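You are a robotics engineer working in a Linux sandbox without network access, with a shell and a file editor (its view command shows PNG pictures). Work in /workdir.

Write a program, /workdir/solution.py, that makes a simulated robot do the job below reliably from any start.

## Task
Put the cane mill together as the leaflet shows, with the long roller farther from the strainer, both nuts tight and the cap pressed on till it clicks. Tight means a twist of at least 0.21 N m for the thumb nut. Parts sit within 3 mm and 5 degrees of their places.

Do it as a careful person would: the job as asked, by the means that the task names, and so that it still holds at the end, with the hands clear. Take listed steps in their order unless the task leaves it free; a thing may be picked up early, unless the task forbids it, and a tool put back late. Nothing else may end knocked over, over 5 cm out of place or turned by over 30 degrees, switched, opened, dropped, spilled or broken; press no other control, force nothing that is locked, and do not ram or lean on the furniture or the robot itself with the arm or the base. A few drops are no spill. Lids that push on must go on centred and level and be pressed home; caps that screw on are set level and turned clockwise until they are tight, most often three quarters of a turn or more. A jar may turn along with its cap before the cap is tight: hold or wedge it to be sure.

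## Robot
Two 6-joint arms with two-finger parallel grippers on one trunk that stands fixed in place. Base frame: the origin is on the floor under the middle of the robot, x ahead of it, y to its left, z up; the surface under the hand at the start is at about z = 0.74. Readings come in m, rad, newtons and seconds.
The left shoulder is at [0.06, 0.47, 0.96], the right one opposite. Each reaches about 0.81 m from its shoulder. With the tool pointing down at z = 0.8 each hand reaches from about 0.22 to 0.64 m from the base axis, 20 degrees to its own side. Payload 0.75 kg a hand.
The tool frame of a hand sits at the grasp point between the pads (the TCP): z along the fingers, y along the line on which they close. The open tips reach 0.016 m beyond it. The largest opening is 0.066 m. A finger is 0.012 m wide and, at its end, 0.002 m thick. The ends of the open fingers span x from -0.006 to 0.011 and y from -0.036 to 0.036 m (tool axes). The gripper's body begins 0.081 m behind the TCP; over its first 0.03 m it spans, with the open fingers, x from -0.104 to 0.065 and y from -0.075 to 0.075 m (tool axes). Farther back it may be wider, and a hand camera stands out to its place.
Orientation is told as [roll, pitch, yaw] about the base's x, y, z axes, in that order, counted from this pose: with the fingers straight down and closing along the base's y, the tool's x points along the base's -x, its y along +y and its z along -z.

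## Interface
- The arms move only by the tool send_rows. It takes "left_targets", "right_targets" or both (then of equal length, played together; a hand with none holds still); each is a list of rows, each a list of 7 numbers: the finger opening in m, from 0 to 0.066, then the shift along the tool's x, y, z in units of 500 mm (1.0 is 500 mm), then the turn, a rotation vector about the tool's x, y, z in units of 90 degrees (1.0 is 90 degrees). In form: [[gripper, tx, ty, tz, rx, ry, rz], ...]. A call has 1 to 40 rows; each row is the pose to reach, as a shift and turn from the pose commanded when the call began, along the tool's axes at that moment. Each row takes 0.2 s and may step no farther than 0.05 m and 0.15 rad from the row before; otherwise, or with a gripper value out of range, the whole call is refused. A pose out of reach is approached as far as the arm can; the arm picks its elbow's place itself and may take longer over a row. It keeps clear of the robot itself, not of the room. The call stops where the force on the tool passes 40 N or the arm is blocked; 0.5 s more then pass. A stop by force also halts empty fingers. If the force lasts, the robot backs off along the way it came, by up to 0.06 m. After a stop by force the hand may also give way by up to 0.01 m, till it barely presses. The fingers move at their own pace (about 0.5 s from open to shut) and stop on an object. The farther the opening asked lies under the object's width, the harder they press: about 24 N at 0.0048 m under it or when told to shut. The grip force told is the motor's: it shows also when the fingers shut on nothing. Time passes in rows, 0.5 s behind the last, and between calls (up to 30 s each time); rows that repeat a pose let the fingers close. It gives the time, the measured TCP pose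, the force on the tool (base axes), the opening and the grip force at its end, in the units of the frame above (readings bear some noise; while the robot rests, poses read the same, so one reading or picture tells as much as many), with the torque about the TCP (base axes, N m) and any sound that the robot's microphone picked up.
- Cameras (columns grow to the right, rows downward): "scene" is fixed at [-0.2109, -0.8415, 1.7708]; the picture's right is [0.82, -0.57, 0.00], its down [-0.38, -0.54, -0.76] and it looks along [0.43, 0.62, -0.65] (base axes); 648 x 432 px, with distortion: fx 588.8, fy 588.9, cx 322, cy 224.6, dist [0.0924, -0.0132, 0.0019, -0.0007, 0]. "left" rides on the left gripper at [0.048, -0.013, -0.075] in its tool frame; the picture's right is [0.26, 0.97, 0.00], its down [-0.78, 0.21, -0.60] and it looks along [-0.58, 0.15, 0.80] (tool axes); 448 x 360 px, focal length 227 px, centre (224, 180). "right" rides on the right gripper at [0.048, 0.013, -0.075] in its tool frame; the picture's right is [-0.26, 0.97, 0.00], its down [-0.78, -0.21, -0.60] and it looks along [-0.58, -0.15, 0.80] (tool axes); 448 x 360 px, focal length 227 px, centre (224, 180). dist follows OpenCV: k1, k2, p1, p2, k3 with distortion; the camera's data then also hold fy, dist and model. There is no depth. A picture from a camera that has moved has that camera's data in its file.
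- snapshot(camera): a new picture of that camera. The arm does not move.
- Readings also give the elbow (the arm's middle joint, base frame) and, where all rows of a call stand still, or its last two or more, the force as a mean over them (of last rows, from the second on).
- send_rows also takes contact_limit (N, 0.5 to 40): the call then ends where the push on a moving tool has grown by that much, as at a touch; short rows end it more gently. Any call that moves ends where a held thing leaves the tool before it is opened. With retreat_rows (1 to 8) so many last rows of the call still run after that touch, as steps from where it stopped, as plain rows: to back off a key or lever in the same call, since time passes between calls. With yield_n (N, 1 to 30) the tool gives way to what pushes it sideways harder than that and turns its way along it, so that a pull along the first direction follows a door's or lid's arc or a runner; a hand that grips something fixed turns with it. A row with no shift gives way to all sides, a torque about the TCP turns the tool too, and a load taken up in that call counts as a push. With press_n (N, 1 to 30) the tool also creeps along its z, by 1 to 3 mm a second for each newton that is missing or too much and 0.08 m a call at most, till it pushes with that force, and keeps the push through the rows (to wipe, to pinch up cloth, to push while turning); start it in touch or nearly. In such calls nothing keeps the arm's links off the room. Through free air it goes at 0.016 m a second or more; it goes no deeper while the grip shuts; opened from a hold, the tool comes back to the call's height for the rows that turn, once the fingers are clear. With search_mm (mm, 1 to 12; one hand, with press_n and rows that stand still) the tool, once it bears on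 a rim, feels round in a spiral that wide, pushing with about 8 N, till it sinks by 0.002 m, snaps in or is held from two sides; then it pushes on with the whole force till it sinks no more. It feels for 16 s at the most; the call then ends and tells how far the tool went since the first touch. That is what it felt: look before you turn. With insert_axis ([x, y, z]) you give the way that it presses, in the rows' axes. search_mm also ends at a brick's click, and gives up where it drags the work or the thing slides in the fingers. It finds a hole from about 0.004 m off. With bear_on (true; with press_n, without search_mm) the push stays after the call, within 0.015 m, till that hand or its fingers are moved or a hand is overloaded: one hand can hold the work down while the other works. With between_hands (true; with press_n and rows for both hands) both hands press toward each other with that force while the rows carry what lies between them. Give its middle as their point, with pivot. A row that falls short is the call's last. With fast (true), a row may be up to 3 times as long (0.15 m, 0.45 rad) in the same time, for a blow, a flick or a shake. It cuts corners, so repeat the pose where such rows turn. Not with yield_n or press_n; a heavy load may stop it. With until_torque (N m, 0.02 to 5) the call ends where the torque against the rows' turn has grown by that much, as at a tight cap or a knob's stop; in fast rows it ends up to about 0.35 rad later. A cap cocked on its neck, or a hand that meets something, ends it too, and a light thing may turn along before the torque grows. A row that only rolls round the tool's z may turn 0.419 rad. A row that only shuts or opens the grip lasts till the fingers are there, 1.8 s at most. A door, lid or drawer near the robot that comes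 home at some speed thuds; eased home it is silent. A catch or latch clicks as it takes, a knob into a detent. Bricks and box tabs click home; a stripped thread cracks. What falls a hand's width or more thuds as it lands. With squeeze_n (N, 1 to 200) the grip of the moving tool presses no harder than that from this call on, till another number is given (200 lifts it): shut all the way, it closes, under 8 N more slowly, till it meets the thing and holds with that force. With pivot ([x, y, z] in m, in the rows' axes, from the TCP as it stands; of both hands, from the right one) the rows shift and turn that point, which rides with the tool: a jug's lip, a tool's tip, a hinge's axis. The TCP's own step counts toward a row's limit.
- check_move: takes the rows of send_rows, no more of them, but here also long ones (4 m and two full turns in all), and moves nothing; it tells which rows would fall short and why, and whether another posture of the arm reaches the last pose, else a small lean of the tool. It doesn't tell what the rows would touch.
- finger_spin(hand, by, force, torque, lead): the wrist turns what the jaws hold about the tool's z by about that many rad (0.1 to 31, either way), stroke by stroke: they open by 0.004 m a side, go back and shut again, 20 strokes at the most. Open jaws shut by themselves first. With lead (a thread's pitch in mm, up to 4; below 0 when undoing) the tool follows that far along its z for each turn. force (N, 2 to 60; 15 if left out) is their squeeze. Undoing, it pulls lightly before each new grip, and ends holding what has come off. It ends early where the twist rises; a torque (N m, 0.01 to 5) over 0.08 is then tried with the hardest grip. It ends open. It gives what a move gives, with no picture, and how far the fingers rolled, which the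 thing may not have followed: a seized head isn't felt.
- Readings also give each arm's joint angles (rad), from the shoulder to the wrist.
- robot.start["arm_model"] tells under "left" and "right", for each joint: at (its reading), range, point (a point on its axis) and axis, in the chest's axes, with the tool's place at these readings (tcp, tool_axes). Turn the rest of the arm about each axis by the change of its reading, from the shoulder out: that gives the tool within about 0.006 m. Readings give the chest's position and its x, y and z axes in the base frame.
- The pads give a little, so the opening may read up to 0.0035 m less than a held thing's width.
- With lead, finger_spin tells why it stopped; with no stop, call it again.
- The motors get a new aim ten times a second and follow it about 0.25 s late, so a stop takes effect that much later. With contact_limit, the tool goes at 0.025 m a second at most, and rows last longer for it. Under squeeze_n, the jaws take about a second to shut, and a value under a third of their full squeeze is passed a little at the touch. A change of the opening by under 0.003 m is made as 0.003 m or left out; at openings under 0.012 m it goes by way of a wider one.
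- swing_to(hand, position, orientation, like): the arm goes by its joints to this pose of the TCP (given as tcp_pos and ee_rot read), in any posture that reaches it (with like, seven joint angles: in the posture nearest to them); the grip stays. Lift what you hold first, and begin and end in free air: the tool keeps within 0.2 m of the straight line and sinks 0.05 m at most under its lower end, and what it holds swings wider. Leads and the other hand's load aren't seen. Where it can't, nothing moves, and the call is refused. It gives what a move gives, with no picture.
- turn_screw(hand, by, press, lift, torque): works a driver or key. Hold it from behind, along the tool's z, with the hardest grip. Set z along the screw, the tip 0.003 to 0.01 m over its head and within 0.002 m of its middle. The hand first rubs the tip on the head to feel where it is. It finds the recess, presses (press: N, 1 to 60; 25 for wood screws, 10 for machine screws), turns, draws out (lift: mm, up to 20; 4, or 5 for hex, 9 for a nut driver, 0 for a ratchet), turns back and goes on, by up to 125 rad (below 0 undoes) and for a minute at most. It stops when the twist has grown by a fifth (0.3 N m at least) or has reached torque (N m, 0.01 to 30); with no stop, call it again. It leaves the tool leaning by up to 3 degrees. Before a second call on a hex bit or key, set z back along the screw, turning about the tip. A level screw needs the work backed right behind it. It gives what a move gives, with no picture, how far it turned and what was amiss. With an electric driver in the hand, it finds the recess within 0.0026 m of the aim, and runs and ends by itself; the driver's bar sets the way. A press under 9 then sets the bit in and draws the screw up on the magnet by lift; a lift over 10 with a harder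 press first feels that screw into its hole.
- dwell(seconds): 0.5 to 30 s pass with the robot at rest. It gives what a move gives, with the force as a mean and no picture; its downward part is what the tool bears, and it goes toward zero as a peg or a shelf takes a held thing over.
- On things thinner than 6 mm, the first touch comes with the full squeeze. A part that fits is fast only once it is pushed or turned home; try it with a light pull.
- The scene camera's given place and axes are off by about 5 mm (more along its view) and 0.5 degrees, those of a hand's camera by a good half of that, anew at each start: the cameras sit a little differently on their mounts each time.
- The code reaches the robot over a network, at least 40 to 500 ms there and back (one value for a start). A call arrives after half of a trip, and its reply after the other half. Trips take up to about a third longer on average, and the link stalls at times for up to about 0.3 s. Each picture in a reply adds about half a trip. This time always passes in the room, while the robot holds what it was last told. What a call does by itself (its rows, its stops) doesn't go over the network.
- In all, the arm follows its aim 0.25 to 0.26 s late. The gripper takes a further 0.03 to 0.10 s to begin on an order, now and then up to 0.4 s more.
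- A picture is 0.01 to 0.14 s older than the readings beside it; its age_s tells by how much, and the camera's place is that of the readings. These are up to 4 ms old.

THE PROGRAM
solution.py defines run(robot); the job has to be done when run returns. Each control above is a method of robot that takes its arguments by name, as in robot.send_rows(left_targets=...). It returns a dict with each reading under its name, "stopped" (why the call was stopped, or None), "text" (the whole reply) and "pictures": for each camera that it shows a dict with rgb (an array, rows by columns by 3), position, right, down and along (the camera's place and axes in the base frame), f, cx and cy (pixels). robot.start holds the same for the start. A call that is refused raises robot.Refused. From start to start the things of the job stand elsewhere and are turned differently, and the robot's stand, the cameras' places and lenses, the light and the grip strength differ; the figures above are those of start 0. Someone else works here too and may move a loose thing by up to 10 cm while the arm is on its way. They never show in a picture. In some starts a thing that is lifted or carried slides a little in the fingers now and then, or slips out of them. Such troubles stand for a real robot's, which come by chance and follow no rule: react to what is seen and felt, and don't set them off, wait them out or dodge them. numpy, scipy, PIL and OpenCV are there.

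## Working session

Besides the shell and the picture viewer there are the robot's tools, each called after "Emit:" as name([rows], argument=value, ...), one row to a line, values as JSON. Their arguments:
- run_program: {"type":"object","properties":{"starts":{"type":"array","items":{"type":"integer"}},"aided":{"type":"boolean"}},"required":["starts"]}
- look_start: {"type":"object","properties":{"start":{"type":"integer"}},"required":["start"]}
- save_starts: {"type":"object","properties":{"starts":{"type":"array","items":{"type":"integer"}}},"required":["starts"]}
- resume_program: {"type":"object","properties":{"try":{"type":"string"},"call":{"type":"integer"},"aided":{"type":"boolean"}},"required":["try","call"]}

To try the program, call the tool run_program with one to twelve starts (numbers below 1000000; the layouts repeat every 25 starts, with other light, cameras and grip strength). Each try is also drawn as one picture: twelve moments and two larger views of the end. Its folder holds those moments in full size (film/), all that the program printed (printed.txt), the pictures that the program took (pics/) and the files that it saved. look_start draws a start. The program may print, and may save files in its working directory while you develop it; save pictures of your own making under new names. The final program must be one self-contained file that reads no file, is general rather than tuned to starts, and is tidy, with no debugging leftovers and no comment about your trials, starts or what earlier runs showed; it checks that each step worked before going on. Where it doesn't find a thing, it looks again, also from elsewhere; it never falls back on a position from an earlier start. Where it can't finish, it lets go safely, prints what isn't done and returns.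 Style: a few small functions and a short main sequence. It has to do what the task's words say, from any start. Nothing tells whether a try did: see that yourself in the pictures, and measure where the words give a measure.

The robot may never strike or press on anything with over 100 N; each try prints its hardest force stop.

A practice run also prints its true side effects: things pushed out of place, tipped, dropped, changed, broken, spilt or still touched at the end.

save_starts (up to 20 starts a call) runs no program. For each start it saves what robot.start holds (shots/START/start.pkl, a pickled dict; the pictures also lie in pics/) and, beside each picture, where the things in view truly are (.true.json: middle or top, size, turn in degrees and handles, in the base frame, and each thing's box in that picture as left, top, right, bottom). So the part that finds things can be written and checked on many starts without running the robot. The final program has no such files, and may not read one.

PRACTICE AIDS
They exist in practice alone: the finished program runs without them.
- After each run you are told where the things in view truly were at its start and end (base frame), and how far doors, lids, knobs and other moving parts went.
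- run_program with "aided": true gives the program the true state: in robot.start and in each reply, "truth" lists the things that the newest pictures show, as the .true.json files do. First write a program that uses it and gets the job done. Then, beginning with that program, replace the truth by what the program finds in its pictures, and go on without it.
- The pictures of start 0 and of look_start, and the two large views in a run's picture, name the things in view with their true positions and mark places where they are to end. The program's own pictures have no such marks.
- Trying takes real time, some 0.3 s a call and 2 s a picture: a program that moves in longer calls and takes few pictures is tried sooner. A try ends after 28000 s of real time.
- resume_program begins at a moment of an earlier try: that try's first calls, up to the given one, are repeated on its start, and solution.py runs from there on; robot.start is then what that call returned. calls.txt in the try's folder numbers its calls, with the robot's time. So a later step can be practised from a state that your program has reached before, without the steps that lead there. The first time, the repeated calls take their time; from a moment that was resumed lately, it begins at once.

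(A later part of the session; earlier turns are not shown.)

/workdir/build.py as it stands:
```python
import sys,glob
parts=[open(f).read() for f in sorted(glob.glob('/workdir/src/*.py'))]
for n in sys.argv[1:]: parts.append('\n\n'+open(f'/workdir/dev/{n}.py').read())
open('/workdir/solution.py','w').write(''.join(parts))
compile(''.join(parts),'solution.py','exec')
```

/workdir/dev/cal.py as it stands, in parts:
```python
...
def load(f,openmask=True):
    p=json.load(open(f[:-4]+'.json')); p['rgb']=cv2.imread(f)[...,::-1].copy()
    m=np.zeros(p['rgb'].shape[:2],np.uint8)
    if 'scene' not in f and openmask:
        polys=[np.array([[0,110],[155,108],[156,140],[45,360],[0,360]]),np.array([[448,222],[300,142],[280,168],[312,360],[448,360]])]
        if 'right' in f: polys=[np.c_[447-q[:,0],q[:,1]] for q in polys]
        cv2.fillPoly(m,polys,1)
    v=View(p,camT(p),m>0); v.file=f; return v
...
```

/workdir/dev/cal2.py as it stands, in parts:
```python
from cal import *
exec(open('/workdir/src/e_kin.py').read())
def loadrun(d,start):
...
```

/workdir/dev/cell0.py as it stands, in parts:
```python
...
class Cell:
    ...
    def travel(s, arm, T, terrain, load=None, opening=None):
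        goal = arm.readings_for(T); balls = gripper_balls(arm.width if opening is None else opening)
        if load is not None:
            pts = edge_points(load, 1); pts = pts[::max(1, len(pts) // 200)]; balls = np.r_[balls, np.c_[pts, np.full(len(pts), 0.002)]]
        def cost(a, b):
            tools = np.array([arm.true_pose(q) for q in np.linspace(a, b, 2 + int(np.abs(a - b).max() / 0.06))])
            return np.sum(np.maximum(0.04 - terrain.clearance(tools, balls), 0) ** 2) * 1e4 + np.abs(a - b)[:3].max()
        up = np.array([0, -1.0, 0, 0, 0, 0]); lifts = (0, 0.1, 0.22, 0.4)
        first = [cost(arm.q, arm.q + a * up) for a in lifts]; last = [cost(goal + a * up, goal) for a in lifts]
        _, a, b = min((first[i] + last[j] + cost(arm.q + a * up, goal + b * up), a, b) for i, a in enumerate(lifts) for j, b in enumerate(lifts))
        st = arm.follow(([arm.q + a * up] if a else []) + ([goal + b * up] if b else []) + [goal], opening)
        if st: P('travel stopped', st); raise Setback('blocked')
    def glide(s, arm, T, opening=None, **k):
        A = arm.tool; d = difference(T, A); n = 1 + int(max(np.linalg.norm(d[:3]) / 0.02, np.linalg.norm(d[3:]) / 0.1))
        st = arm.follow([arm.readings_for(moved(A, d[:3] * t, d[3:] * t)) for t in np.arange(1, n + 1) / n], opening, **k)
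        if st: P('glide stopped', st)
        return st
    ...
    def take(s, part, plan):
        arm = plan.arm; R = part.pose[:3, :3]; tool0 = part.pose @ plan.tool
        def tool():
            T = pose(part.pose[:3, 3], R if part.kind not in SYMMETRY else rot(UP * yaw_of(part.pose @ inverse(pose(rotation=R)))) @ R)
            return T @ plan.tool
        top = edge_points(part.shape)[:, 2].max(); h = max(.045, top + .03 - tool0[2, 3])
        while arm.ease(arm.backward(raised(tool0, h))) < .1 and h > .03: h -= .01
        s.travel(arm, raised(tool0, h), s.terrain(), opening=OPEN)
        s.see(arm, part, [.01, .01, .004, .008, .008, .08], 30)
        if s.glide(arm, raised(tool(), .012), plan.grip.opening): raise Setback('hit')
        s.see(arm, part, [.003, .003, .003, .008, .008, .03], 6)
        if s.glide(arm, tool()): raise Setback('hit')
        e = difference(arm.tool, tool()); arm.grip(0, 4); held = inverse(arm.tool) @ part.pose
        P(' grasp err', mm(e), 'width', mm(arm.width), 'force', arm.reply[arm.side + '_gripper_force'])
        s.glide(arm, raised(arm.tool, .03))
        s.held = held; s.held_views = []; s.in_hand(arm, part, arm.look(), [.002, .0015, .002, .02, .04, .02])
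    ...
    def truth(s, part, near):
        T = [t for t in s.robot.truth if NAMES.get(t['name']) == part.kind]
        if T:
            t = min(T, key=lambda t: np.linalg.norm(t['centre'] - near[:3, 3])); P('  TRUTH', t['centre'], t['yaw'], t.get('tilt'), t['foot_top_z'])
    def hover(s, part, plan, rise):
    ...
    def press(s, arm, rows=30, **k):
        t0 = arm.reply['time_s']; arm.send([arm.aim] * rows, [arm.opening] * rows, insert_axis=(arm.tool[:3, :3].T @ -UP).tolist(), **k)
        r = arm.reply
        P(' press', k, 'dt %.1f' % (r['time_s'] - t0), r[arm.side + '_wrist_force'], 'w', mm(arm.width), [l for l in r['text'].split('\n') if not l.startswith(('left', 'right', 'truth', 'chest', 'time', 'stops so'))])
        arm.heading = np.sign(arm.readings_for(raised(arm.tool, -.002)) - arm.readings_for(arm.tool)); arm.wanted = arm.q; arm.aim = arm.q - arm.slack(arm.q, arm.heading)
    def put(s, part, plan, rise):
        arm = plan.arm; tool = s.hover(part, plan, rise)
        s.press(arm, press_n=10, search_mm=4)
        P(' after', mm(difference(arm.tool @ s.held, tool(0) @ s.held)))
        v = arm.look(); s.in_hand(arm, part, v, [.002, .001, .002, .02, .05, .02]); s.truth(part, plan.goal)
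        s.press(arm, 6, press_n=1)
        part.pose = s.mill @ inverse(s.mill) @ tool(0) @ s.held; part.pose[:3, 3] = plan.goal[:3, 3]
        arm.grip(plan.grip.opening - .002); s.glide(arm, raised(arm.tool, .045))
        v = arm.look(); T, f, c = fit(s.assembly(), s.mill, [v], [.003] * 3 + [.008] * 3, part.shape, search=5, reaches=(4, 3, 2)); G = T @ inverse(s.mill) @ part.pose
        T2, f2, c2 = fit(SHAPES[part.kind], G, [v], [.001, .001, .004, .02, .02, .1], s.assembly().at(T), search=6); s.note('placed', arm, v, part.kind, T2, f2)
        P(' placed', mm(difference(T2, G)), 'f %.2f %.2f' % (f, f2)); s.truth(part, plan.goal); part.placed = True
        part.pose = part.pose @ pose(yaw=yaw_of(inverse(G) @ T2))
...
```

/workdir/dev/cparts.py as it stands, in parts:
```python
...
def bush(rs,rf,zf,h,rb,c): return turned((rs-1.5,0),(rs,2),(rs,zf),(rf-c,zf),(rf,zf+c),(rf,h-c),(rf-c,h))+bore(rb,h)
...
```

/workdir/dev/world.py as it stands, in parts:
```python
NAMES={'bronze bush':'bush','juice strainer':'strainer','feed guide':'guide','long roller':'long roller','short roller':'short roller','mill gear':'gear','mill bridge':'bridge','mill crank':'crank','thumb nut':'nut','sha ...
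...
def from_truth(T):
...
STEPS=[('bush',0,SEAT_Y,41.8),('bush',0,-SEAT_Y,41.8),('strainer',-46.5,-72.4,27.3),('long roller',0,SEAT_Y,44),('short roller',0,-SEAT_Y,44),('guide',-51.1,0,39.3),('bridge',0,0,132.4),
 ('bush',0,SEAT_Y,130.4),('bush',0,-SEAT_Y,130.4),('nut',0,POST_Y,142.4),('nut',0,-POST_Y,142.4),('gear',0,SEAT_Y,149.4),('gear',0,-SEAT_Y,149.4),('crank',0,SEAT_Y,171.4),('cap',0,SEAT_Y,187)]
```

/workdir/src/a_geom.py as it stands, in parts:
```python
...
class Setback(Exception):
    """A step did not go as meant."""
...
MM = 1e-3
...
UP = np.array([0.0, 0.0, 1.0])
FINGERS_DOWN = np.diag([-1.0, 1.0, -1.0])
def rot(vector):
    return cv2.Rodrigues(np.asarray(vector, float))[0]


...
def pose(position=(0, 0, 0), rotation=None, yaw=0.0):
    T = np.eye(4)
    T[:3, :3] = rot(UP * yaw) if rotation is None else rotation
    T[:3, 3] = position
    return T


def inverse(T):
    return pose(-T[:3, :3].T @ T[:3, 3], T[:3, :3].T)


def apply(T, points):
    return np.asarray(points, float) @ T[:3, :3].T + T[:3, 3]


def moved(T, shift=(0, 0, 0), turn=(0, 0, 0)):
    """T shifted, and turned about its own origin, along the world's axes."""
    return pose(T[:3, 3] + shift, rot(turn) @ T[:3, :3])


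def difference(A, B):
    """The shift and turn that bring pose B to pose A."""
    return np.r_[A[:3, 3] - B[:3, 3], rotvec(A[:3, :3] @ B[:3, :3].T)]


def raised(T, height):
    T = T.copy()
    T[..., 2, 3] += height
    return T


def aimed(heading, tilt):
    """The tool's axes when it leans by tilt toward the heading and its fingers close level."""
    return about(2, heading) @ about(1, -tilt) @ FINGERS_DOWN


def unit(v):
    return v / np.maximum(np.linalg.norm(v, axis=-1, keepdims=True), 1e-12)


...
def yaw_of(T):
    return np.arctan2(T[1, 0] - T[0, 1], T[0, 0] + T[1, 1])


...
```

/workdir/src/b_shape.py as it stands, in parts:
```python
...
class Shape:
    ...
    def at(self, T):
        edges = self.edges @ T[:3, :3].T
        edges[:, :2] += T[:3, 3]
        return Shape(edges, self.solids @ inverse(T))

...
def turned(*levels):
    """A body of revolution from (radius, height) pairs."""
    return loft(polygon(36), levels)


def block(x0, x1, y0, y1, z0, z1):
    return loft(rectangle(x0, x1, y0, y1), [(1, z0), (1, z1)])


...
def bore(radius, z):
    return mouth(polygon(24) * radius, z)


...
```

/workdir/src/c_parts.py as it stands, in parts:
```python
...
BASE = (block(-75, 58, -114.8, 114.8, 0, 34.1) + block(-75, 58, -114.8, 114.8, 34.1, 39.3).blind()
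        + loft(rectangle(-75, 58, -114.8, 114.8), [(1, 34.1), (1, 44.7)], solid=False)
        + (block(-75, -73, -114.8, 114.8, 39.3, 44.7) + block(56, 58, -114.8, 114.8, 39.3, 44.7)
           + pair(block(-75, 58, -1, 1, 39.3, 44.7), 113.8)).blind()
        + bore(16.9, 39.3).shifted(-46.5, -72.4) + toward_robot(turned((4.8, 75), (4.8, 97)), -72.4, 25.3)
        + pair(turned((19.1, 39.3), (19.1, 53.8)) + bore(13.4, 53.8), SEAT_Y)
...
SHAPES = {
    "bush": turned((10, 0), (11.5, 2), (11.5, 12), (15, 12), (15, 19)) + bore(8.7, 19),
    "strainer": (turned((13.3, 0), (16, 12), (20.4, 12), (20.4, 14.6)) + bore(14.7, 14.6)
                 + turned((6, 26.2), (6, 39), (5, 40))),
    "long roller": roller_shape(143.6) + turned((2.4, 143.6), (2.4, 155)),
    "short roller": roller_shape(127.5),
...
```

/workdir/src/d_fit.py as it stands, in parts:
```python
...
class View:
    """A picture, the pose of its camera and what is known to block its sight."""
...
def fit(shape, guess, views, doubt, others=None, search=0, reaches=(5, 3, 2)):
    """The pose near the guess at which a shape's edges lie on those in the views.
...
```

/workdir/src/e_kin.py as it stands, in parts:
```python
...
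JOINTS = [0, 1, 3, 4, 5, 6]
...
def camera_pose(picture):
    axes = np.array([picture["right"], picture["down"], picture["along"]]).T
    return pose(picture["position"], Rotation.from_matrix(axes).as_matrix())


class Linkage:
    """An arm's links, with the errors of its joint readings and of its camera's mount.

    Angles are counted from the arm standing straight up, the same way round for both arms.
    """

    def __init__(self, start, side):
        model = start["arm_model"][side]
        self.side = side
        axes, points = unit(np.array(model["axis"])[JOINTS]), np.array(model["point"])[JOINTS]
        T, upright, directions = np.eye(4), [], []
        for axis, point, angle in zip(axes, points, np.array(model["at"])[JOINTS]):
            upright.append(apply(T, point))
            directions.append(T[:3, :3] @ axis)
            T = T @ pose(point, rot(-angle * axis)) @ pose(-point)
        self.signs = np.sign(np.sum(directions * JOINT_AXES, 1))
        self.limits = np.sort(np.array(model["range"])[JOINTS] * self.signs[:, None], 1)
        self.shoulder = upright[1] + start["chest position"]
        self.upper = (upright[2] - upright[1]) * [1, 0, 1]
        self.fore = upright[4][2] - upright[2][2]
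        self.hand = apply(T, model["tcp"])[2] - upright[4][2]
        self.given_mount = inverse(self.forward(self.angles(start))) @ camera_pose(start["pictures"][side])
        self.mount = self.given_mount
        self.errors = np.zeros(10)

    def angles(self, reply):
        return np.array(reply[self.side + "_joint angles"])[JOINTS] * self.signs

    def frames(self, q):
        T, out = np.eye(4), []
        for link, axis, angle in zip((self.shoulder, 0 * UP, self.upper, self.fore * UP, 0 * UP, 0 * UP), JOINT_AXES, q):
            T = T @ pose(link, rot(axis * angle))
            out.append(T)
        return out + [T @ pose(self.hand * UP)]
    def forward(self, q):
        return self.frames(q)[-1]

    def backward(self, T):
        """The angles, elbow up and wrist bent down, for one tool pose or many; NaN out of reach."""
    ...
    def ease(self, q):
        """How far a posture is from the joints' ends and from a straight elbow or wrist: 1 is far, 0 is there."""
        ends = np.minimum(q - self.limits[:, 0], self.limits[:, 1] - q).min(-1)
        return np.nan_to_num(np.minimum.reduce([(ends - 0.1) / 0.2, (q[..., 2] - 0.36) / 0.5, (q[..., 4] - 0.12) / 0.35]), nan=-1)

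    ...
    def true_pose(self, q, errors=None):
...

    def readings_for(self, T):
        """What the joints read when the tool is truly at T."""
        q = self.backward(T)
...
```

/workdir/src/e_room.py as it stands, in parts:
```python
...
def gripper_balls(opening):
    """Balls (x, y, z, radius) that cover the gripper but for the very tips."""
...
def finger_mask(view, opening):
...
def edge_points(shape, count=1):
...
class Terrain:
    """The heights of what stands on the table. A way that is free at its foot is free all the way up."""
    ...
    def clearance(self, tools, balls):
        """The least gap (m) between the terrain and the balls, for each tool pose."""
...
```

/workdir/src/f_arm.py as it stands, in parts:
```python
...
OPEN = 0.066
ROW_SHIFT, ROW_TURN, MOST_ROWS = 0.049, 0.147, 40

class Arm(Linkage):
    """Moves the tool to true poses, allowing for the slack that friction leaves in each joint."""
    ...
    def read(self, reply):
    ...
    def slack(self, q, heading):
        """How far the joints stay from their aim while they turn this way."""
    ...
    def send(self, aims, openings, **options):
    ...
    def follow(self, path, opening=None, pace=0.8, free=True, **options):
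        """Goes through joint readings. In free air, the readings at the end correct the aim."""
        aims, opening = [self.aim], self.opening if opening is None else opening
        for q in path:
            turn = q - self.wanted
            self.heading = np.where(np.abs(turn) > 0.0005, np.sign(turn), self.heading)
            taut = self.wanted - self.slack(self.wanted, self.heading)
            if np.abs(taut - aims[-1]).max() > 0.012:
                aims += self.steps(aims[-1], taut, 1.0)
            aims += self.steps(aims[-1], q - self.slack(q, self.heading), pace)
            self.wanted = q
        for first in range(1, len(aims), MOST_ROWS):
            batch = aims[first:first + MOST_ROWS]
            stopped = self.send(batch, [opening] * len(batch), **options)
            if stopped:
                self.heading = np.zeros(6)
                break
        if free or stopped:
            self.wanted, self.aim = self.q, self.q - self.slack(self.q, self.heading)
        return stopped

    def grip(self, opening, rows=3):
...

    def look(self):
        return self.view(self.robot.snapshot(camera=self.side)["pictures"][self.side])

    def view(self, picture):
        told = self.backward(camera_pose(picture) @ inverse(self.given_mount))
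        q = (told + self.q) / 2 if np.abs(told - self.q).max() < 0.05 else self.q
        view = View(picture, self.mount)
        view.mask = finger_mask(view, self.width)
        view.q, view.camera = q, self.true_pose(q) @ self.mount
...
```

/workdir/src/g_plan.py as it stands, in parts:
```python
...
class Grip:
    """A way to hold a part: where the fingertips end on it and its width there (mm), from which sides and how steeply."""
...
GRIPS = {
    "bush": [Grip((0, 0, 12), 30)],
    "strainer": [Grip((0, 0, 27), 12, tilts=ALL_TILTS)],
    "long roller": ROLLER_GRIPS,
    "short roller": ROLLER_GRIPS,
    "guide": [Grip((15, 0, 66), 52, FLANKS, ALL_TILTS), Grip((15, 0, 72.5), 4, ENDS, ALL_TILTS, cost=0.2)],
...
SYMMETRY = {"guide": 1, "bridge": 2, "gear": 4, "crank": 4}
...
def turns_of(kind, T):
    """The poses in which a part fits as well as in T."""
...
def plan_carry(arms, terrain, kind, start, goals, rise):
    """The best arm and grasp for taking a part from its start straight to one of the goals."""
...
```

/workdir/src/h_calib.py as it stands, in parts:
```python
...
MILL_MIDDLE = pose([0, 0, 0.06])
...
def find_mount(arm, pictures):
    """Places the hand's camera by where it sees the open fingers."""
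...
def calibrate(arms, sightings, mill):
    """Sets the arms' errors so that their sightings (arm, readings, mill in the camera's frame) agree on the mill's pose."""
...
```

```bash
cd /workdir
python - <<'E'
import re
s=open('src/e_kin.py').read()
s=s.replace('''class Linkage:''','''def tool_pose(reply, side):
    return pose(reply[side + "_tcp_pos"], Rotation.from_euler("xyz", reply[side + "_ee_rot"]).as_matrix() @ FINGERS_DOWN)


class Linkage:''')
s=s.replace('''inverse(self.forward(self.angles(start))) @ camera_pose''','''inverse(tool_pose(start, side)) @ camera_pose''')
s=s.replace('''    def angles(self, reply):
        return np.array(reply[self.side + "_joint angles"])[JOINTS] * self.signs
''','''    def angles(self, reply):
        return self.sharpened(np.array(reply[self.side + "_joint angles"])[JOINTS] * self.signs, tool_pose(reply, self.side))

    def sharpened(self, q, told):
        """The joint readings as a told tool pose implies them; it bears less noise than they do."""
        implied = self.backward(told)
        return implied if np.abs(implied - q).max() < 0.05 else q
''')
open('src/e_kin.py','w').write(s)
s=open('src/f_arm.py').read()
s=s[:s.index('    def look(self):')]+'''    def look(self):
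        picture = self.robot.snapshot(camera=self.side)["pictures"][self.side]
        self.q = self.sharpened(self.q, camera_pose(picture) @ inverse(self.given_mount))
        view = View(picture, self.mount)
        view.mask = finger_mask(view, self.width)
        view.picture, view.q, view.camera = picture, self.q, self.tool @ self.mount
        return view
'''
s=s.replace('''        for first in range(1, len(aims), MOST_ROWS):''','''        aims += aims[-1:] * SETTLING_ROWS
        for first in range(1, len(aims), MOST_ROWS):''').replace('ROW_SHIFT, ROW_TURN, MOST_ROWS = 0.049, 0.147, 40','ROW_SHIFT, ROW_TURN, MOST_ROWS, SETTLING_ROWS = 0.049, 0.147, 40, 3')
open('src/f_arm.py','w').write(s)
E
cat > dev/rec.py <<'E'
import pickle, time, traceback, os
np.set_printoptions(precision=1, suppress=True, linewidth=200)
class Recorder:
    def __init__(s, robot):
        s.robot, s.start, s.Refused = robot, robot.start, robot.Refused; s.first = 0
        s.log = [('start', {}, s.slim(robot.start))]; s.truth = robot.start.get('truth', []); s.last = robot.start; s.views = []
    @property
    def n(s): return s.first + len(s.log) - 1
    def slim(s, r):
        d = {a: b for a, b in r.items() if a != 'pictures'}
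        d['pictures'] = {c: {a: b for a, b in p.items() if a != 'rgb'} for c, p in r['pictures'].items()}
        return d
    def __getattr__(s, n):
        def call(**k):
            r = getattr(s.robot, n)(**k)
            s.log.append((n, k, s.slim(r))); s.truth = r.get('truth', s.truth)
            if 'left_tcp_pos' in r: s.last = r
            return r
        return call
    def save(s):
        pickle.dump(s.log, open('log.pkl', 'wb')); pickle.dump(s.views, open('views.pkl', 'wb'))
class Dump(pickle.Pickler):
    def persistent_id(s, o):
        if isinstance(o, Recorder): return ('robot',)
        if isinstance(o, type) and globals().get(o.__name__) is o: return ('class', o.__name__)
        if isinstance(o, Grip): return next(('grip', k, g.index(o)) for k, g in GRIPS.items() if o in g)
class Undump(pickle.Unpickler):
    def persistent_load(s, p): return ROBOT if p[0] == 'robot' else globals()[p[1]] if p[0] == 'class' else GRIPS[p[1]][p[2]]
def checkpoint(label, **state):
    Dump(open(f'ck_{ROBOT.n}.pkl', 'wb')).dump(state); P('#ck', label)
def resumed():
    if 'arm_model' in ROBOT.start and ROBOT.start.get('time_s', 1) == 0: return None
    d, n = open('/workdir/dev/resume.txt').read().split(); ROBOT.first = int(n)
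    return Undump(open(f'/workdir/runs/{d}/ck_{n}.pkl', 'rb')).load()
def P(*a): print(ROBOT.n, *a)
def mm(d): return np.round(np.asarray(d) * 1e3, 1)
def run(robot):
    global ROBOT
    ROBOT = r = Recorder(robot); t = time.time(); c = time.process_time()
    try: experiment(r)
    except Exception: print(traceback.format_exc()[-900:])
    r.save(); print('calls', r.n, 'real s', round(time.time() - t), 'cpu', round(time.process_time() - c))
E
cat > dev/cell1.py <<'E'
class Part:
    def __init__(self, kind, T): self.kind, self.pose, self.placed = kind, T, False
    @property
    def shape(self): return SHAPES[self.kind].at(self.pose)
def azimuth(arm, p): return np.arctan2(p[1] - arm.shoulder[1], p[0] - arm.shoulder[0])
def viewpoint(arm, target, distance, R):
    ray = unit(np.array([0, -0.3, 1]))
    return pose(target - R @ (arm.mount[:3, 3] + arm.mount[:3, :3] @ ray * distance), R)
def extra(r): return [l for l in r['text'].split('\n') if not l.startswith(('left_', 'right_', 'left joints', 'right joints', 'truth', 'chest', 'time', 'stops so'))]
class Cell:
    def __init__(s, robot):
        s.robot = robot; s.arms = [Arm(robot, h) for h in ('left', 'right')]; s.last = None
    def terrain(s, without=None):
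        return Terrain([BASE.at(s.mill)] + s.others + [p.shape for p in s.parts if p is not without])
    def assembly(s, without=None):
        return sum((SHAPES[p.kind].at(inverse(s.mill) @ p.pose) for p in s.parts if p.placed and p is not without), BASE)
    def travel(s, arm, T, terrain, load=None, opening=None):
        goal = arm.readings_for(T); balls = gripper_balls(arm.width if opening is None else opening)
        if load is not None:
            pts = edge_points(load, 1); pts = pts[::max(1, len(pts) // 200)]; balls = np.r_[balls, np.c_[pts, np.full(len(pts), 0.002)]]
        def cost(a, b):
            tools = np.array([arm.true_pose(q) for q in np.linspace(a, b, 2 + int(np.abs(a - b).max() / 0.06))])
            return np.sum(np.maximum(0.04 - terrain.clearance(tools, balls), 0) ** 2) * 1e4 + np.abs(a - b)[:3].max()
        up = np.array([0, -1.0, 0, 0, 0, 0]); lifts = (0, 0.1, 0.22, 0.4)
        first = [cost(arm.q, arm.q + a * up) for a in lifts]; last = [cost(goal + a * up, goal) for a in lifts]
        _, a, b = min((first[i] + last[j] + cost(arm.q + a * up, goal + b * up), a, b) for i, a in enumerate(lifts) for j, b in enumerate(lifts))
        st = arm.follow(([arm.q + a * up] if a else []) + ([goal + b * up] if b else []) + [goal], opening)
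        if st: P('travel stopped', st); raise Setback('blocked')
    def glide(s, arm, T, opening=None, step=0.02, start=None, **k):
        A = arm.true_pose(arm.wanted); d = difference(T, A); n = 1 + int(max(np.linalg.norm(d[:3]) / step, np.linalg.norm(d[3:]) / 0.1))
        st = arm.follow([arm.readings_for(moved(A, d[:3] * t, d[3:] * t)) for t in np.arange(1, n + 1) / n], opening, **k)
        if st: P('glide stopped', st)
        return st
    def home(s, arm):
        s.travel(arm, pose([0.3, arm.shoulder[1] * 0.95, 1.08], aimed(0, 0.2)), s.terrain(), opening=OPEN)
    def use(s, arm):
        if s.last and s.last is not arm: s.home(s.last)
        s.last = arm
    def learn(s):
        views = []; ter = s.terrain(); target = apply(s.mill, [0, 0, 0.05])
        for arm in s.arms: s.home(arm)
        for arm in s.arms:
            mine = []
            for dist, head, tilt, spin in ((.42, 0, .3, 0), (.3, .7, .25, .5), (.27, 0, .3, 1.0), (.26, 0, .45, 0), (.27, 0, .3, -1.0), (.3, -.7, .25, -.5), (.36, 0, .6, 0)):
                for extra in (0, .1, .2, .3, .4):
                    T = viewpoint(arm, target, dist, aimed(azimuth(arm, target) + head, tilt + extra) @ rot(UP * spin))
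                    T = raised(T, max(0, .97 - T[2, 3]))
                    if arm.ease(arm.backward(T)) > .4: break
                else: P('no view'); continue
                s.travel(arm, T, ter); mine.append(arm.look())
            find_mount(arm, [v.picture for v in mine]); views += [(arm, v) for v in mine]; s.home(arm)
        for rd in range(3):
            S = []; F = []
            for arm, v in views:
                v.camera = arm.true_pose(v.q) @ arm.mount
                if rd == 0:
                    tries = [fit(BASE, moved(s.mill, turn=v.camera[:3, 2] * a), [v], [.015] * 3 + [.04] * 3, search=28, reaches=(8, 6, 4, 2)) for a in (-.06, 0, .06)]
                    T, f, c = max(tries, key=lambda t: t[1])
                else: T, f, c = fit(BASE, s.mill, [v], [.005] * 3 + [.015] * 3, reaches=(5, 3, 2))
                S.append((arm, v.q, inverse(v.camera) @ T)); F.append(f)
            s.mill = calibrate(s.arms, S, s.mill)
        r = np.array([difference(a.true_pose(q) @ a.mount @ z @ MILL_MIDDLE, s.mill @ MILL_MIDDLE) for a, q, z in S])
        P('mill', mm(s.mill[:2, 3]), mm(yaw_of(s.mill)), 'res', mm(r.std(0)), 'found', np.round(np.mean(F), 2))
        s.sightings = S
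    def note(s, what, arm, v, kind, T, f):
        s.robot.views.append(dict(what=what, call=s.robot.n, side=arm.side, q=v.q, camera=v.camera, mount=arm.mount, errors=arm.errors, width=arm.width, kind=kind, T=T, f=f, picture=v.picture, mask=v.mask,
                                  placed=[(p.kind, inverse(s.mill) @ p.pose) for p in s.parts if p.placed]))
    def see(s, arm, part, doubt, search):
        v = arm.look(); oth = sum((p.shape for p in s.parts if p is not part and np.linalg.norm(p.pose[:3, 3] - part.pose[:3, 3]) < .2), BASE.at(s.mill))
        T, f, c = fit(SHAPES[part.kind], part.pose, [v], doubt, oth, search=search, reaches=(6, 4, 3, 2))
        P(' see', mm(difference(T, part.pose)), 'f %.2f' % f, c); s.note('table', arm, v, part.kind, T, f); part.pose = T
    def take(s, part, plan):
        arm = plan.arm; R = part.pose[:3, :3]; tool0 = part.pose @ plan.tool; s.use(arm)
        def tool():
            T = pose(part.pose[:3, 3], R if part.kind not in SYMMETRY else rot(UP * yaw_of(part.pose @ inverse(pose(rotation=R)))) @ R)
            return T @ plan.tool
        top = edge_points(part.shape)[:, 2].max(); h = max(.045, top + .03 - tool0[2, 3])
        while arm.ease(arm.backward(raised(tool0, h))) < .1 and h > .03: h -= .01
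        s.travel(arm, raised(tool0, h), s.terrain(), opening=OPEN)
        s.see(arm, part, [.01, .01, .004, .008, .008, .08], 30)
        if s.glide(arm, raised(tool(), .012), plan.grip.opening): raise Setback('hit')
        s.see(arm, part, [.003, .003, .003, .008, .008, .03], 6)
        if s.glide(arm, tool()): raise Setback('hit')
        e = difference(arm.tool, tool()); arm.grip(0, 4); held = inverse(arm.tool) @ part.pose
        P(' grasp err', mm(e), 'width', mm(arm.width))
        s.glide(arm, raised(arm.tool, .03))
        s.held = held; s.in_hand(arm, part, arm.look(), [.002, .0015, .002, .02, .04, .02])
    def in_hand(s, arm, part, v, doubt, quiet=False):
        cam = v.camera; v.camera = arm.mount
        T, f, c = fit(SHAPES[part.kind], s.held, [v], doubt, search=5, reaches=(4, 3, 2)); d = difference(T, s.held)
        if not quiet or np.abs(d[:3]).max() > .001 or np.abs(d[3:]).max() > .02: P(' hand', mm(d), 'f %.2f' % f, c, 'w', mm(arm.width))
        s.note('hand', arm, v, part.kind, T, f); v.camera = cam; s.held = T
    def truth(s, part, near):
        T = [t for t in s.robot.truth if NAMES.get(t['name']) == part.kind]
        if T:
            t = min(T, key=lambda t: np.linalg.norm(t['centre'] - near[:3, 3])); P('  TRUTH', t['centre'], t['yaw'], t.get('tilt'), t['foot_top_z'])
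    def target(s, part, plan, h):
        G = s.seen @ inverse(s.mill) @ plan.goal
        if part.kind not in SYMMETRY: G = G @ pose(yaw=yaw_of(inverse(G) @ plan.goal @ plan.tool @ s.held))
        return raised(G @ inverse(s.held), h)
    def error(s, part, plan): return difference(plan.arm.tool @ s.held, s.target(part, plan, 0) @ s.held)
    def measure(s, part, plan, search=0, tag=''):
        arm = plan.arm; v = arm.look(); s.in_hand(arm, part, v, [.001, .001, .001, .015, .03, .015], True)
        s.seen, f, c = fit(s.assembly(), s.seen, [v], [.003] * 3 + [.008] * 3, SHAPES[part.kind].at(arm.tool @ s.held), search=search, reaches=(4, 3, 2))
        s.note('mill', arm, v, 'base', s.seen, f); e = s.error(part, plan)
        P(' mill', mm(difference(s.seen, s.mill))[:3], 'f %.2f' % f, 'ERR', mm(e), tag); return e
    def hover(s, part, plan, rise):
        arm = plan.arm; s.seen = s.mill; h = rise + .03
        while arm.ease(arm.backward(s.target(part, plan, h))) < .1 and h > rise: h -= .01
        s.travel(arm, s.target(part, plan, h), s.terrain(part), SHAPES[part.kind].at(s.held))
        for i, h in enumerate((rise + .006, rise + .001, rise - .002, rise - .004)):
            s.glide(arm, s.target(part, plan, h)); e = s.measure(part, plan, 0 if i else 5)
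            if i and np.linalg.norm(e[:2]) < .0007: break
    def lower(s, part, plan, heights):
        for h in heights:
            s.glide(plan.arm, s.target(part, plan, h * MM), step=.003, free=False); e = s.error(part, plan)
            P(' lower', h, mm(e), plan.arm.reply[plan.arm.side + '_wrist_force'])
            if e[2] > (h + 3) * MM: return False
        return True
    def press(s, arm, rows=10, **k):
        t0 = arm.reply['time_s']; A = arm.tool; st = arm.send([arm.aim] * rows, [arm.opening] * rows, insert_axis=(arm.tool[:3, :3].T @ -UP).tolist(), **k)
        r = arm.reply
        P(' press', k, 'dt %.1f' % (r['time_s'] - t0), 'went', mm(difference(arm.tool, A)), r[arm.side + '_wrist_force'], 'w', mm(arm.width), extra(r))
        arm.heading = np.sign(arm.readings_for(raised(arm.tool, -.002)) - arm.readings_for(arm.tool)); arm.wanted = arm.q; arm.aim = arm.q - arm.slack(arm.q, arm.heading)
    def release(s, part, plan, up=.045):
        arm = plan.arm; part.pose = s.mill @ inverse(s.seen) @ s.target(part, plan, 0) @ s.held
        arm.grip(plan.grip.opening - .002); s.glide(arm, raised(arm.tool, up))
        v = arm.look(); T, f, c = fit(s.assembly(), s.seen, [v], [.003] * 3 + [.008] * 3, part.shape, search=5, reaches=(4, 3, 2)); G = T @ inverse(s.mill) @ part.pose
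        s.note('mill', arm, v, 'base', T, f)
        T2, f2, c2 = fit(SHAPES[part.kind], G, [v], [.001, .001, .004, .02, .02, .1], s.assembly().at(T), search=6); s.note('placed', arm, v, part.kind, T2, f2)
        P(' placed', mm(difference(T2, G)), 'f %.2f %.2f' % (f, f2)); s.truth(part, plan.goal); part.placed = True
        part.pose = part.pose @ pose(yaw=yaw_of(inverse(G) @ T2))
    def choose(s, i, yaw=0):
        k, x, y, z = STEPS[i]; G = s.mill @ pose(np.array([x, y, z]) * MM, yaw=yaw); rise = (ENTRY[i] + 7) * MM
        plan, part = max(((plan_carry(s.arms, s.terrain(p), k, p.pose, turns_of(k, G), rise), p) for p in s.parts if p.kind == k and not p.placed), key=lambda t: t[0].score)
        P('=====', i, k, plan.arm.side, np.round(plan.info, 2), 'w', plan.grip.width); return part, plan, rise
ENTRY = [12, 12, 12, 17, 17, 16, 67, 69, 41, 19, 19, 50, 22, 28, 12]
def begin(robot):
    c = Cell(robot); c.mill, parts, c.others = from_truth(robot.start['truth']); c.parts = [Part(k, T) for k, T, _ in parts]
    c.others.append(block(-36, 36, -85, 85, 0, 24).at(c.mill @ pose([.06, .275, 0]))); c.learn(); return c
E
cat > dev/x7.py <<'E'
def experiment(robot):
    st = resumed(); c, first = (st['c'], st['i']) if st else (begin(robot), 0)
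    for i in range(first, 6):
        checkpoint('step', c=c, i=i)
        part, plan, rise = c.choose(i); c.take(part, plan); c.hover(part, plan, rise); arm = plan.arm
        checkpoint('hover', c=c, i=i, part=part, plan=plan)
        ok = c.lower(part, plan, [ENTRY[i] - 4, max(ENTRY[i] - 9, 4)])
        c.press(arm, press_n=4); e = c.measure(part, plan); c.truth(part, plan.goal)
        if e[2] > .005: c.press(arm, press_n=12); e = c.measure(part, plan); c.truth(part, plan.goal)
        c.press(arm, 4, press_n=1); c.release(part, plan, .045 if 'roller' not in part.kind else .11)
    checkpoint('step', c=c, i=6)
E
python - <<'E'
s=open('src/c_parts.py').read()
s=s.replace('turned((10, 0), (11.5, 2), (11.5, 12), (15, 12), (15, 19)) + bore(8.7, 19)','turned((10.3, 0), (12, 2), (12, 12), (15.8, 12), (15.8, 18), (15.5, 18.7), (14.8, 19)) + bore(8.7, 19)')
open('src/c_parts.py','w').write(s)
s=open('src/g_plan.py').read()
s=s.replace('"bush": [Grip((0, 0, 12), 30)]','"bush": [Grip((0, 0, 8.5), 31.5)]')
open('src/g_plan.py','w').write(s)
E
python build.py rec world cell1 x7
```

```text
(no output)
```

Emit:
run_program(starts=[0], aided=true)

```text
start 0: the program ran to its end; ended at 349 s after 183 calls; force stops 0; side effects: none; picture: runs/009_start0/film.png
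truly, at the start (base frame, m): bronze bush middle [0.279, 0.368, 0.75], turned 166.0 degrees; bronze bush middle [0.26, 0.181, 0.75], turned 149.0 degrees; bronze bush middle [0.309, 0.099, 0.75], turned -133.0 degrees; bronze bush middle [0.314, -0.17, 0.75], turned 37.0 degrees; juice strainer middle [0.602, 0.102, 0.76], turned 83.0 degrees; feed guide middle [0.264, -0.047, 0.78], turned -53.0 degrees; long roller middle [0.364, 0.448, 0.818], turned 58.0 degrees; mill gear middle [0.473, -0.22, 0.751], turned 153.0 degrees; short roller middle [0.476, 0.466, 0.804], turned -76.0 degrees; mill gear middle [0.312, -0.312, 0.751], turned -151.0 degrees; mill bridge middle [0.447, 0.295, 0.745], turned -90.0 degrees; mill crank middle [0.483, -0.418, 0.769], turned -38.0 degrees; thumb nut middle [0.35, 0.249, 0.748], turned -100.0 degrees; thumb nut middle [0.598, -0.006, 0.748], turned -81.0 degrees; shaft cap middle [0.482, -0.304, 0.748], turned 124.0 degrees; cane mill base middle [0.452, 0.0, 0.82], turned -90.0 degrees
truly, at the end (base frame, m): bronze bush middle [0.47, -0.028, 0.798], turned 61.0 degrees; bronze bush middle [0.26, 0.181, 0.75], turned 149.0 degrees; bronze bush middle [0.47, 0.027, 0.797], turned 180.0 degrees; bronze bush middle [0.314, -0.17, 0.75], turned 37.0 degrees; juice strainer middle [0.424, -0.073, 0.792], turned 29.0 degrees; feed guide middle [0.42, 0.0, 0.824], turned -90.0 degrees; long roller middle [0.526, 0.055, 0.808], turned -100.0 degrees; mill gear middle [0.473, -0.22, 0.751], turned 153.0 degrees; short roller middle [0.322, -0.07, 0.764], turned -171.0 degrees; mill gear middle [0.312, -0.312, 0.751], turned -151.0 degrees; mill bridge middle [0.447, 0.295, 0.745], turned -90.0 degrees; mill crank middle [0.483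, -0.418, 0.769], turned -38.0 degrees; thumb nut middle [0.35, 0.249, 0.748], turned -100.0 degrees; thumb nut middle [0.598, -0.006, 0.748], turned -81.0 degrees; shaft cap middle [0.482, -0.304, 0.748], turned 124.0 degrees; cane mill base middle [0.452, 0.0, 0.82], turned -90.0 degrees
.3] f 0.33 ERR [ 1.5 -0.8 24.  -9.  -0.6  6.1] 
146 #ck hover
147  lower 13 [  3.1  -1.2  23.5  -2.1 -14.4  -2.9] [-0.7, 0.7, 5.8]
148  press {'press_n': 4} dt 2.8 went [-1.3 -0.3 -0.2  6.2 11.8 -3.9] [-2.0, 6.1, 0.3] w 15.5 []
149  mill [ 1.7 -0.8 -0.9] f 0.30 ERR [ 1.  -0.4 23.7  1.1  0.4 -5.8] 
149   TRUTH [0.475, -0.028, 0.871] 10.0 3 [0.806, 0.936]
150  press {'press_n': 12} dt 3.3 went [  0.9  -0.3  -0.   -4.3 -17.1  -6.3] [-0.5, -1.7, 8.6] w 15.5 []
151  hand [ 1.2  0.8 -2.2 -6.9 18.4  4.1] f 0.49 236 w 15.5
151  mill [ 3.2 -1.3 -1.7] f 0.27 ERR [ 0.8  0.  24.7  5.7  6.7 -9. ] 
151   TRUTH [0.476, -0.028, 0.871] 9.0 2 [0.806, 0.936]
152  press {'press_n': 1} dt 2.1 went [-2.6  0.2  0.1  3.4 19.1  0.3] [-2.8, 7.9, -0.7] w 15.5 []
155  placed [0. 0. 0. 0. 0. 0.] f 0.00 0.00
155   TRUTH [0.322, -0.07, 0.764] -171.0 90 [0.731, 0.797]
155 #ck step
155 ===== 5 guide right [ 0.8  0.7 35. ] w 0.052000000000000005
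158  see [ -2.8  -2.4  -2.9  -0.9   2.1 -84.6] f 0.60 187
160  see [  0.7   0.4   1.   -2.9 -17.4  -8.7] f 0.52 377
162  grasp err [-1.6  1.3 -0.9  4.2  7.   7. ] width 51.7
164  hand [ -0.6   1.3  -0.7   6.9 -30.6 -14.6] f 0.60 376 w 51.7
167  mill [-1.2 -1.   1. ] f 0.42 ERR [  2.1   1.4  26.    9.5 -10.3 -21.6] 
169  hand [-0.6  0.5  1.6 -3.5  8.7  3.5] f 0.53 373 w 51.7
169  mill [-1.3 -0.8  1.6] f 0.42 ERR [ 0.3  1.7 21.5  7.6  6.3  7.6] 
171  mill [-1.4 -0.8  1.8] f 0.41 ERR [ 0.7 -1.8 20.5 -6.8 -6.7 -8.3] 
173  mill [-1.6 -0.7  1.5] f 0.44 ERR [-0.6 -1.4 16.6 -7.3  8.   6.5] 
173 #ck hover
174  lower 12 [ 1.8  1.7 13.9  2.3 -7.4 -3.9] [1.3, 1.3, 0.3]
175  lower 7 [  4.2   1.7  13.2   3.6 -19.3  -3. ] [2.0, 1.5, 7.1]
176  press {'press_n': 4} dt 2.8 went [ 0.1  0.   0.   0.  -0.   0. ] [0.7, -0.2, 3.5] w 51.7 []
177  hand [ 1.3 -0.2 -1.  10.4 33.7 15.8] f 0.55 372 w 51.7
177  mill [-1.4 -0.5  1.9] f 0.41 ERR [  2.8   1.7  13.   -2.5  19.4 -24.4] 
177   TRUTH [0.422, 0.001, 0.838] -88.0 4 [0.797, 0.88]
178  press {'press_n': 12} dt 3.3 went [  3.6  -0.3  -1.4   6.7 -16.2   3.6] [2.5, -0.2, 10.5] w 51.7 []
179  hand [ 1.4 -0.1 -2.6 -0.3 19.9 -4.5] f 0.44 370 w 51.7
179  mill [-1.6 -0.5  1.7] f 0.41 ERR [  5.4   1.6  12.5   2.3  23.6 -14.3] 
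179   TRUTH [0.425, 0.0, 0.838] -88.0 7 [0.795, 0.881]
180  press {'press_n': 1} dt 2.0 went [-0.5 -1.   0.4  0.4  6.2 -9.8] [1.0, -4.9, 4.0] w 51.7 []
183  placed [ -0.9   0.5   1.1 -10.1   3.3  -3.2] f 0.34 0.67
183   TRUTH [0.42, 0.0, 0.824] -90.0 0 [0.784, 0.864]
183 #ck step
calls 183 real s 359 cpu 13
```

```bash
cd /workdir; head -105 runs/009_start0/printed.txt | cut -c1-170
```

```text
32 mill [473.8  -2.3] 2.4 res [0.6 0.5 0.7 2.9 3.5 2.5] found 0.68
32 #ck step
32 ===== 0 bush right [ 1.   0.3 28. ] w 0.0315
34  see [  5.4  -1.4  -1.8   2.    2.3 -18.3] f 0.58 151
36  see [-1.8 -2.4  1.7  5.  -2.5 -0.6] f 0.65 162
38  grasp err [-0.8  0.3  0.7 -2.3  0.2  0.3] width 31.1
40  hand [ -2.2   1.5   2.4  -3.7 -43.3   1.7] f 0.70 128 w 31.1
43  mill [-0.1 -0.2  1.7] f 0.68 ERR [-0.9  0.7 19.  -4.4 12.5  7.9] 
45  mill [ 0.3 -0.4  1.6] f 0.68 ERR [-0.1 -0.1 19.1 -0.5  5.2 -3.4] 
45 #ck hover
46  lower 8 [-1.1  1.2 10.2  4.6  3.2  2.9] [1.0, 0.2, 1.7]
47  lower 4 [-0.8  0.9  6.3  3.2  0.1  3.3] [-0.2, -0.5, 5.5]
48  press {'press_n': 4} dt 2.8 went [ 0.2  0.5 -0.5  2.8 -3.1  1.3] [-1.2, -1.8, 5.1] w 31.1 []
49  mill [0.  0.1 1.9] f 0.70 ERR [-0.3  0.8  5.8  7.7 -1.7  5.4] 
49   TRUTH [0.47, 0.028, 0.802] 180.0 2 [0.792, 0.812]
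50  press {'press_n': 12} dt 3.3 went [  1.7   1.   -3.8   7.7 -12.6  -1.5] [-5.0, -7.0, 12.6] w 31.1 []
51  hand [-0.2 -0.3  0.3 -3.9 46.4  1.8] f 0.41 127 w 31.1
51  mill [-0.1 -0.1  1.6] f 0.69 ERR [ 2.7  1.8  1.9 -3.2 28.3  5.8] 
51   TRUTH [0.471, 0.028, 0.8] 180.0 6 [0.788, 0.812]
52  press {'press_n': 1} dt 2.1 went [-0.5 -0.   0.1 -2.2  1.4 -2.4] [0.2, -1.2, 2.4] w 31.1 []
55  placed [  0.3   0.8   3.3 -20.5  31.   -8.6] f 0.67 0.66
55   TRUTH [0.471, 0.028, 0.8] 180.0 6 [0.788, 0.812]
55 #ck step
55 ===== 1 bush left [ 1.   0.3 28. ] w 0.0315
58  see [ 3.7  2.3 -4.2  1.4  0.5 -7.6] f 0.54 155
60  see [-0.2 -1.4  2.1 -2.7 -0.4  1.8] f 0.64 163
62  grasp err [-0.7  0.2  0.   2.9 -1.   3. ] width 30.2
64  hand [ 0.4  0.2 -0.4 -0.9  1.7  1. ] f 0.64 133 w 30.2
67  hand [  0.1   0.1   0.5   0.3 -36.1  -0.1] f 0.53 132 w 30.2
67  mill [0.1 0.1 1.1] f 0.54 ERR [  1.3   0.4  23.   -9.1 -32.8   2.1] 
69  mill [ 0.4 -0.1  1.2] f 0.54 ERR [ 1.4  0.4 20.1 -9.8 -8.2  1.5] 
71  mill [0.2 0.1 1.2] f 0.53 ERR [-0.2 -1.  16.5 -0.8 -5.  -3.3] 
73  mill [0.1 0.2 1.2] f 0.54 ERR [ 0.3  2.5 12.8 -0.2  5.4  9.9] 
73 #ck hover
74  lower 8 [ 0.6 -2.3 10.3  1.8 -8.8 -8.8] [-5.7, 9.4, 1.2]
75  lower 4 [  1.4  -1.2   8.9   2.4 -12.3  -9.7] [-6.2, 10.7, 5.6]
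76  press {'press_n': 4} dt 2.8 went [-0.   0.  -0.1 -0.3 -0.8  2. ] [-6.2, 10.7, 5.8] w 30.2 []
77  mill [0.5 0.1 1.1] f 0.54 ERR [ 0.1 -1.6  9.1  1.1  4.  -7. ] 
77   TRUTH [0.471, -0.028, 0.805] 60.0 2 [0.795, 0.815]
78  press {'press_n': 12} dt 3.3 went [-0.2 -0.   0.  -1.6 -1.3  1.2] [-10.2, 10.8, 15.1] w 30.2 []
79  mill [ 0.6 -0.   1. ] f 0.53 ERR [-0.7 -1.3  9.6 -3.5 11.9 -5. ] 
79   TRUTH [0.471, -0.028, 0.805] 60.0 2 [0.795, 0.815]
80  press {'press_n': 1} dt 2.0 went [-1.6  0.9 -0.1  5.7  9.4 -1.7] [-4.0, 5.7, 0.1] w 30.2 []
83  placed [-1.1 -0.5  5.4  0.1  2.9 -8.1] f 0.57 0.68
83   TRUTH [0.47, -0.028, 0.801] 60.0 2 [0.79, 0.811]
83 #ck step
83 ===== 2 strainer left [ 0.9  1.  35. ] w 0.012
85  see [ 3.1 -2.4 -1.8 -1.3  0.6 -1.7] f 0.72 210
87  see [ 0.5  0.5 -0.4 -1.  -2.2  1.6] f 0.69 243
89  grasp err [-0.5  1.5 -0.8  5.3 -3.1  2. ] width 11.5
91  hand [-0.3  1.5 -0.2 -5.1  1.1  2.9] f 0.67 210 w 11.5
94  mill [0.4 0.8 0.7] f 0.51 ERR [ 0.4  2.5 22.3 11.  11.3  8.3] 
96  mill [ 0.9  0.6 -0. ] f 0.48 ERR [-2.1 -0.9 22.  -3.3  9.5 -2.6] 
98  mill [ 1.2  0.  -0.2] f 0.46 ERR [-0.4  1.9 15.   8.1 -6.   4.4] 
100  mill [ 1.4  0.2 -0.1] f 0.46 ERR [-0.5 -0.2 15.6 -6.3  2.2 -1.2] 
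100 #ck hover
101  lower 8 [-0.3  0.5  7.3  4.9  0.9  5.4] [0.0, 3.1, 2.7]
102  lower 4 [-0.6  0.5  2.6  5.   1.3 -1.7] [-0.4, 4.2, 5.2]
103  press {'press_n': 4} dt 2.8 went [ 0.4 -0.1 -0.1 -2.2  1.4  2.9] [-2.7, 5.8, 6.8] w 11.5 []
104  mill [ 1.5  0.3 -0. ] f 0.43 ERR [-1.5  0.9  2.1 11.2  4.4  2.1] 
104   TRUTH [0.424, -0.073, 0.792] 29.0 1 [0.772, 0.813]
105  press {'press_n': 1} dt 2.1 went [ 0.8 -0.3  0.1 -0.5  1.5 -0.6] [-0.8, 1.3, 6.0] w 11.5 []
108  placed [-0.5  0.1  2.1  3.5  5.9  5.6] f 0.58 0.57
108   TRUTH [0.424, -0.073, 0.792] 29.0 0 [0.772, 0.812]
108 #ck step
108 ===== 3 long roller left [ 1.  1. 35.] w 0.046
110  see [ 3.9 -0.8 -0.9  7.  -2.5 31.8] f 0.54 185
112  see [ -1.6  -1.1   0.7 -31.3  11.  -47.6] f 0.48 404
114  grasp err [ 0.1 -1.1 -0.2  1.  -2.6  2.6] width 47.7
116  hand [ 2.4 -0.2 -1.1 11.2 29.8 13.5] f 0.54 377 w 47.7
119  mill [0.8 0.1 0.2] f 0.70 ERR [ 1.6  1.8 27.9 -7.8 18.3  8.2] 
121  mill [1.  0.4 0.2] f 0.72 ERR [-0.1 -0.4 22.5 -0.1 -4.8 -3. ] 
121 #ck hover
122  lower 13 [ 1.9  2.  13.2  5.8 -2.4 -0.9] [-3.2, 5.1, -4.9]
123  lower 8 [ 1.4  2.3  8.6  8.2  2.  -1.2] [0.0, 1.7, -4.5]
124  press {'press_n': 4} dt 2.8 went [ 1.4 -1.4 -2.7 -9.3 -9.3 -1.6] [0.6, -0.8, 0.9] w 47.3 []
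125  hand [ 0.6  2.3  1.1 -7.2  3.7 13.1] f 0.19 398 w 47.3
125  mill [0.6 0.2 0.6] f 0.57 ERR [ 4.3  2.9  4.2 12.7 -2.2 -1. ] 
125   TRUTH [0.479, 0.029, 0.869] 4.0 39 [0.792, 0.947]
126  press {'press_n': 1} dt 2.0 went [-1.2  0.1  0.2  1.1  0.5 -0.5] [-2.8, 4.9, -3.2] w 47.3 []
129  placed [-0.  -0.1 -0.4  3.6 -0.9 -3.6] f 0.70 0.07
129   TRUTH [0.526, 0.055, 0.808] -101.0 107 [0.756, 0.86]
129 #ck step
129 ===== 4 short roller left [ 1.  1. 50.] w 0.0146
131  see [  0.9   3.8   5.3  -6.1   3.  114.3] f 0.43 191
133  see [ 1.1 -2.4 -2.1  3.2  7.7 -6.8] f 0.52 257
135  grasp err [-0.6 -0.6  0.5 -2.3 -0.4 -4.8] width 15.8
137  hand [ 0.7 -0.2 -0.2 -8.9 29.3 10.6] f 0.56 238 w 15.5
140  hand [  0.4   0.    2.6  -2.  -11.6  -0.9] f 0.53 237 w 15.5
140  mill [ 0.5 -0.1 -0.1] f 0.28 ERR [ 3.3  4.  27.3  1.6 -5.9 10.8] 
142  mill [ 0.9 -0.8 -0.8] f 0.30 ERR [-0.1  0.8 26.5  8.7  3.1 -8.1] 
144  mill [ 0.8 -0.3 -0.5] f 0.29 ERR [ 1.4 -1.1 24.9 -1.9  4.1 -5. ] 
146  mill [ 1.2  0.1 -0.3] f 0.33 ERR [ 1.5 -0.8 24.  -9.  -0.6  6.1] 
146 #ck hover
147  lower 13 [  3.1  -1.2  23.5  -2.1 -14.4  -2.9] [-0.7, 0.7, 5.8]
148  press {'press_n': 4} dt 2.8 went [-1.3 -0.3 -0.2  6.2 11.8 -3.9] [-2.0, 6.1, 0.3] w 15.5 []
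149  mill [ 1.7 -0.8 -0.9] f 0.30 ERR [ 1.  -0.4 23.7  1.1  0.4 -5.8] 
149   TRUTH [0.475, -0.028, 0.871] 10.0 3 [0.806, 0.936]
150  press {'press_n': 12} dt 3.3 went [  0.9  -0.3  -0.   -4.3 -17.1  -6.3] [-0.5, -1.7, 8.6] w 15.5 []
151  hand [ 1.2  0.8 -2.2 -6.9 18.4  4.1] f 0.49 236 w 15.5
151  mill [ 3.2 -1.3 -1.7] f 0.27 ERR [ 0.8  0.  24.7  5.7  6.7 -9. ] 
151   TRUTH [0.476, -0.028, 0.871] 9.0 2 [0.806, 0.936]
152  press {'press_n': 1} dt 2.1 went [-2.6  0.2  0.1  3.4 19.1  0.3] [-2.8, 7.9, -0.7] w 15.5 []
155  placed [0. 0. 0. 0. 0. 0.] f 0.00 0.00
155   TRUTH [0.322, -0.07, 0.764] -171.0 90 [0.731, 0.797]
```

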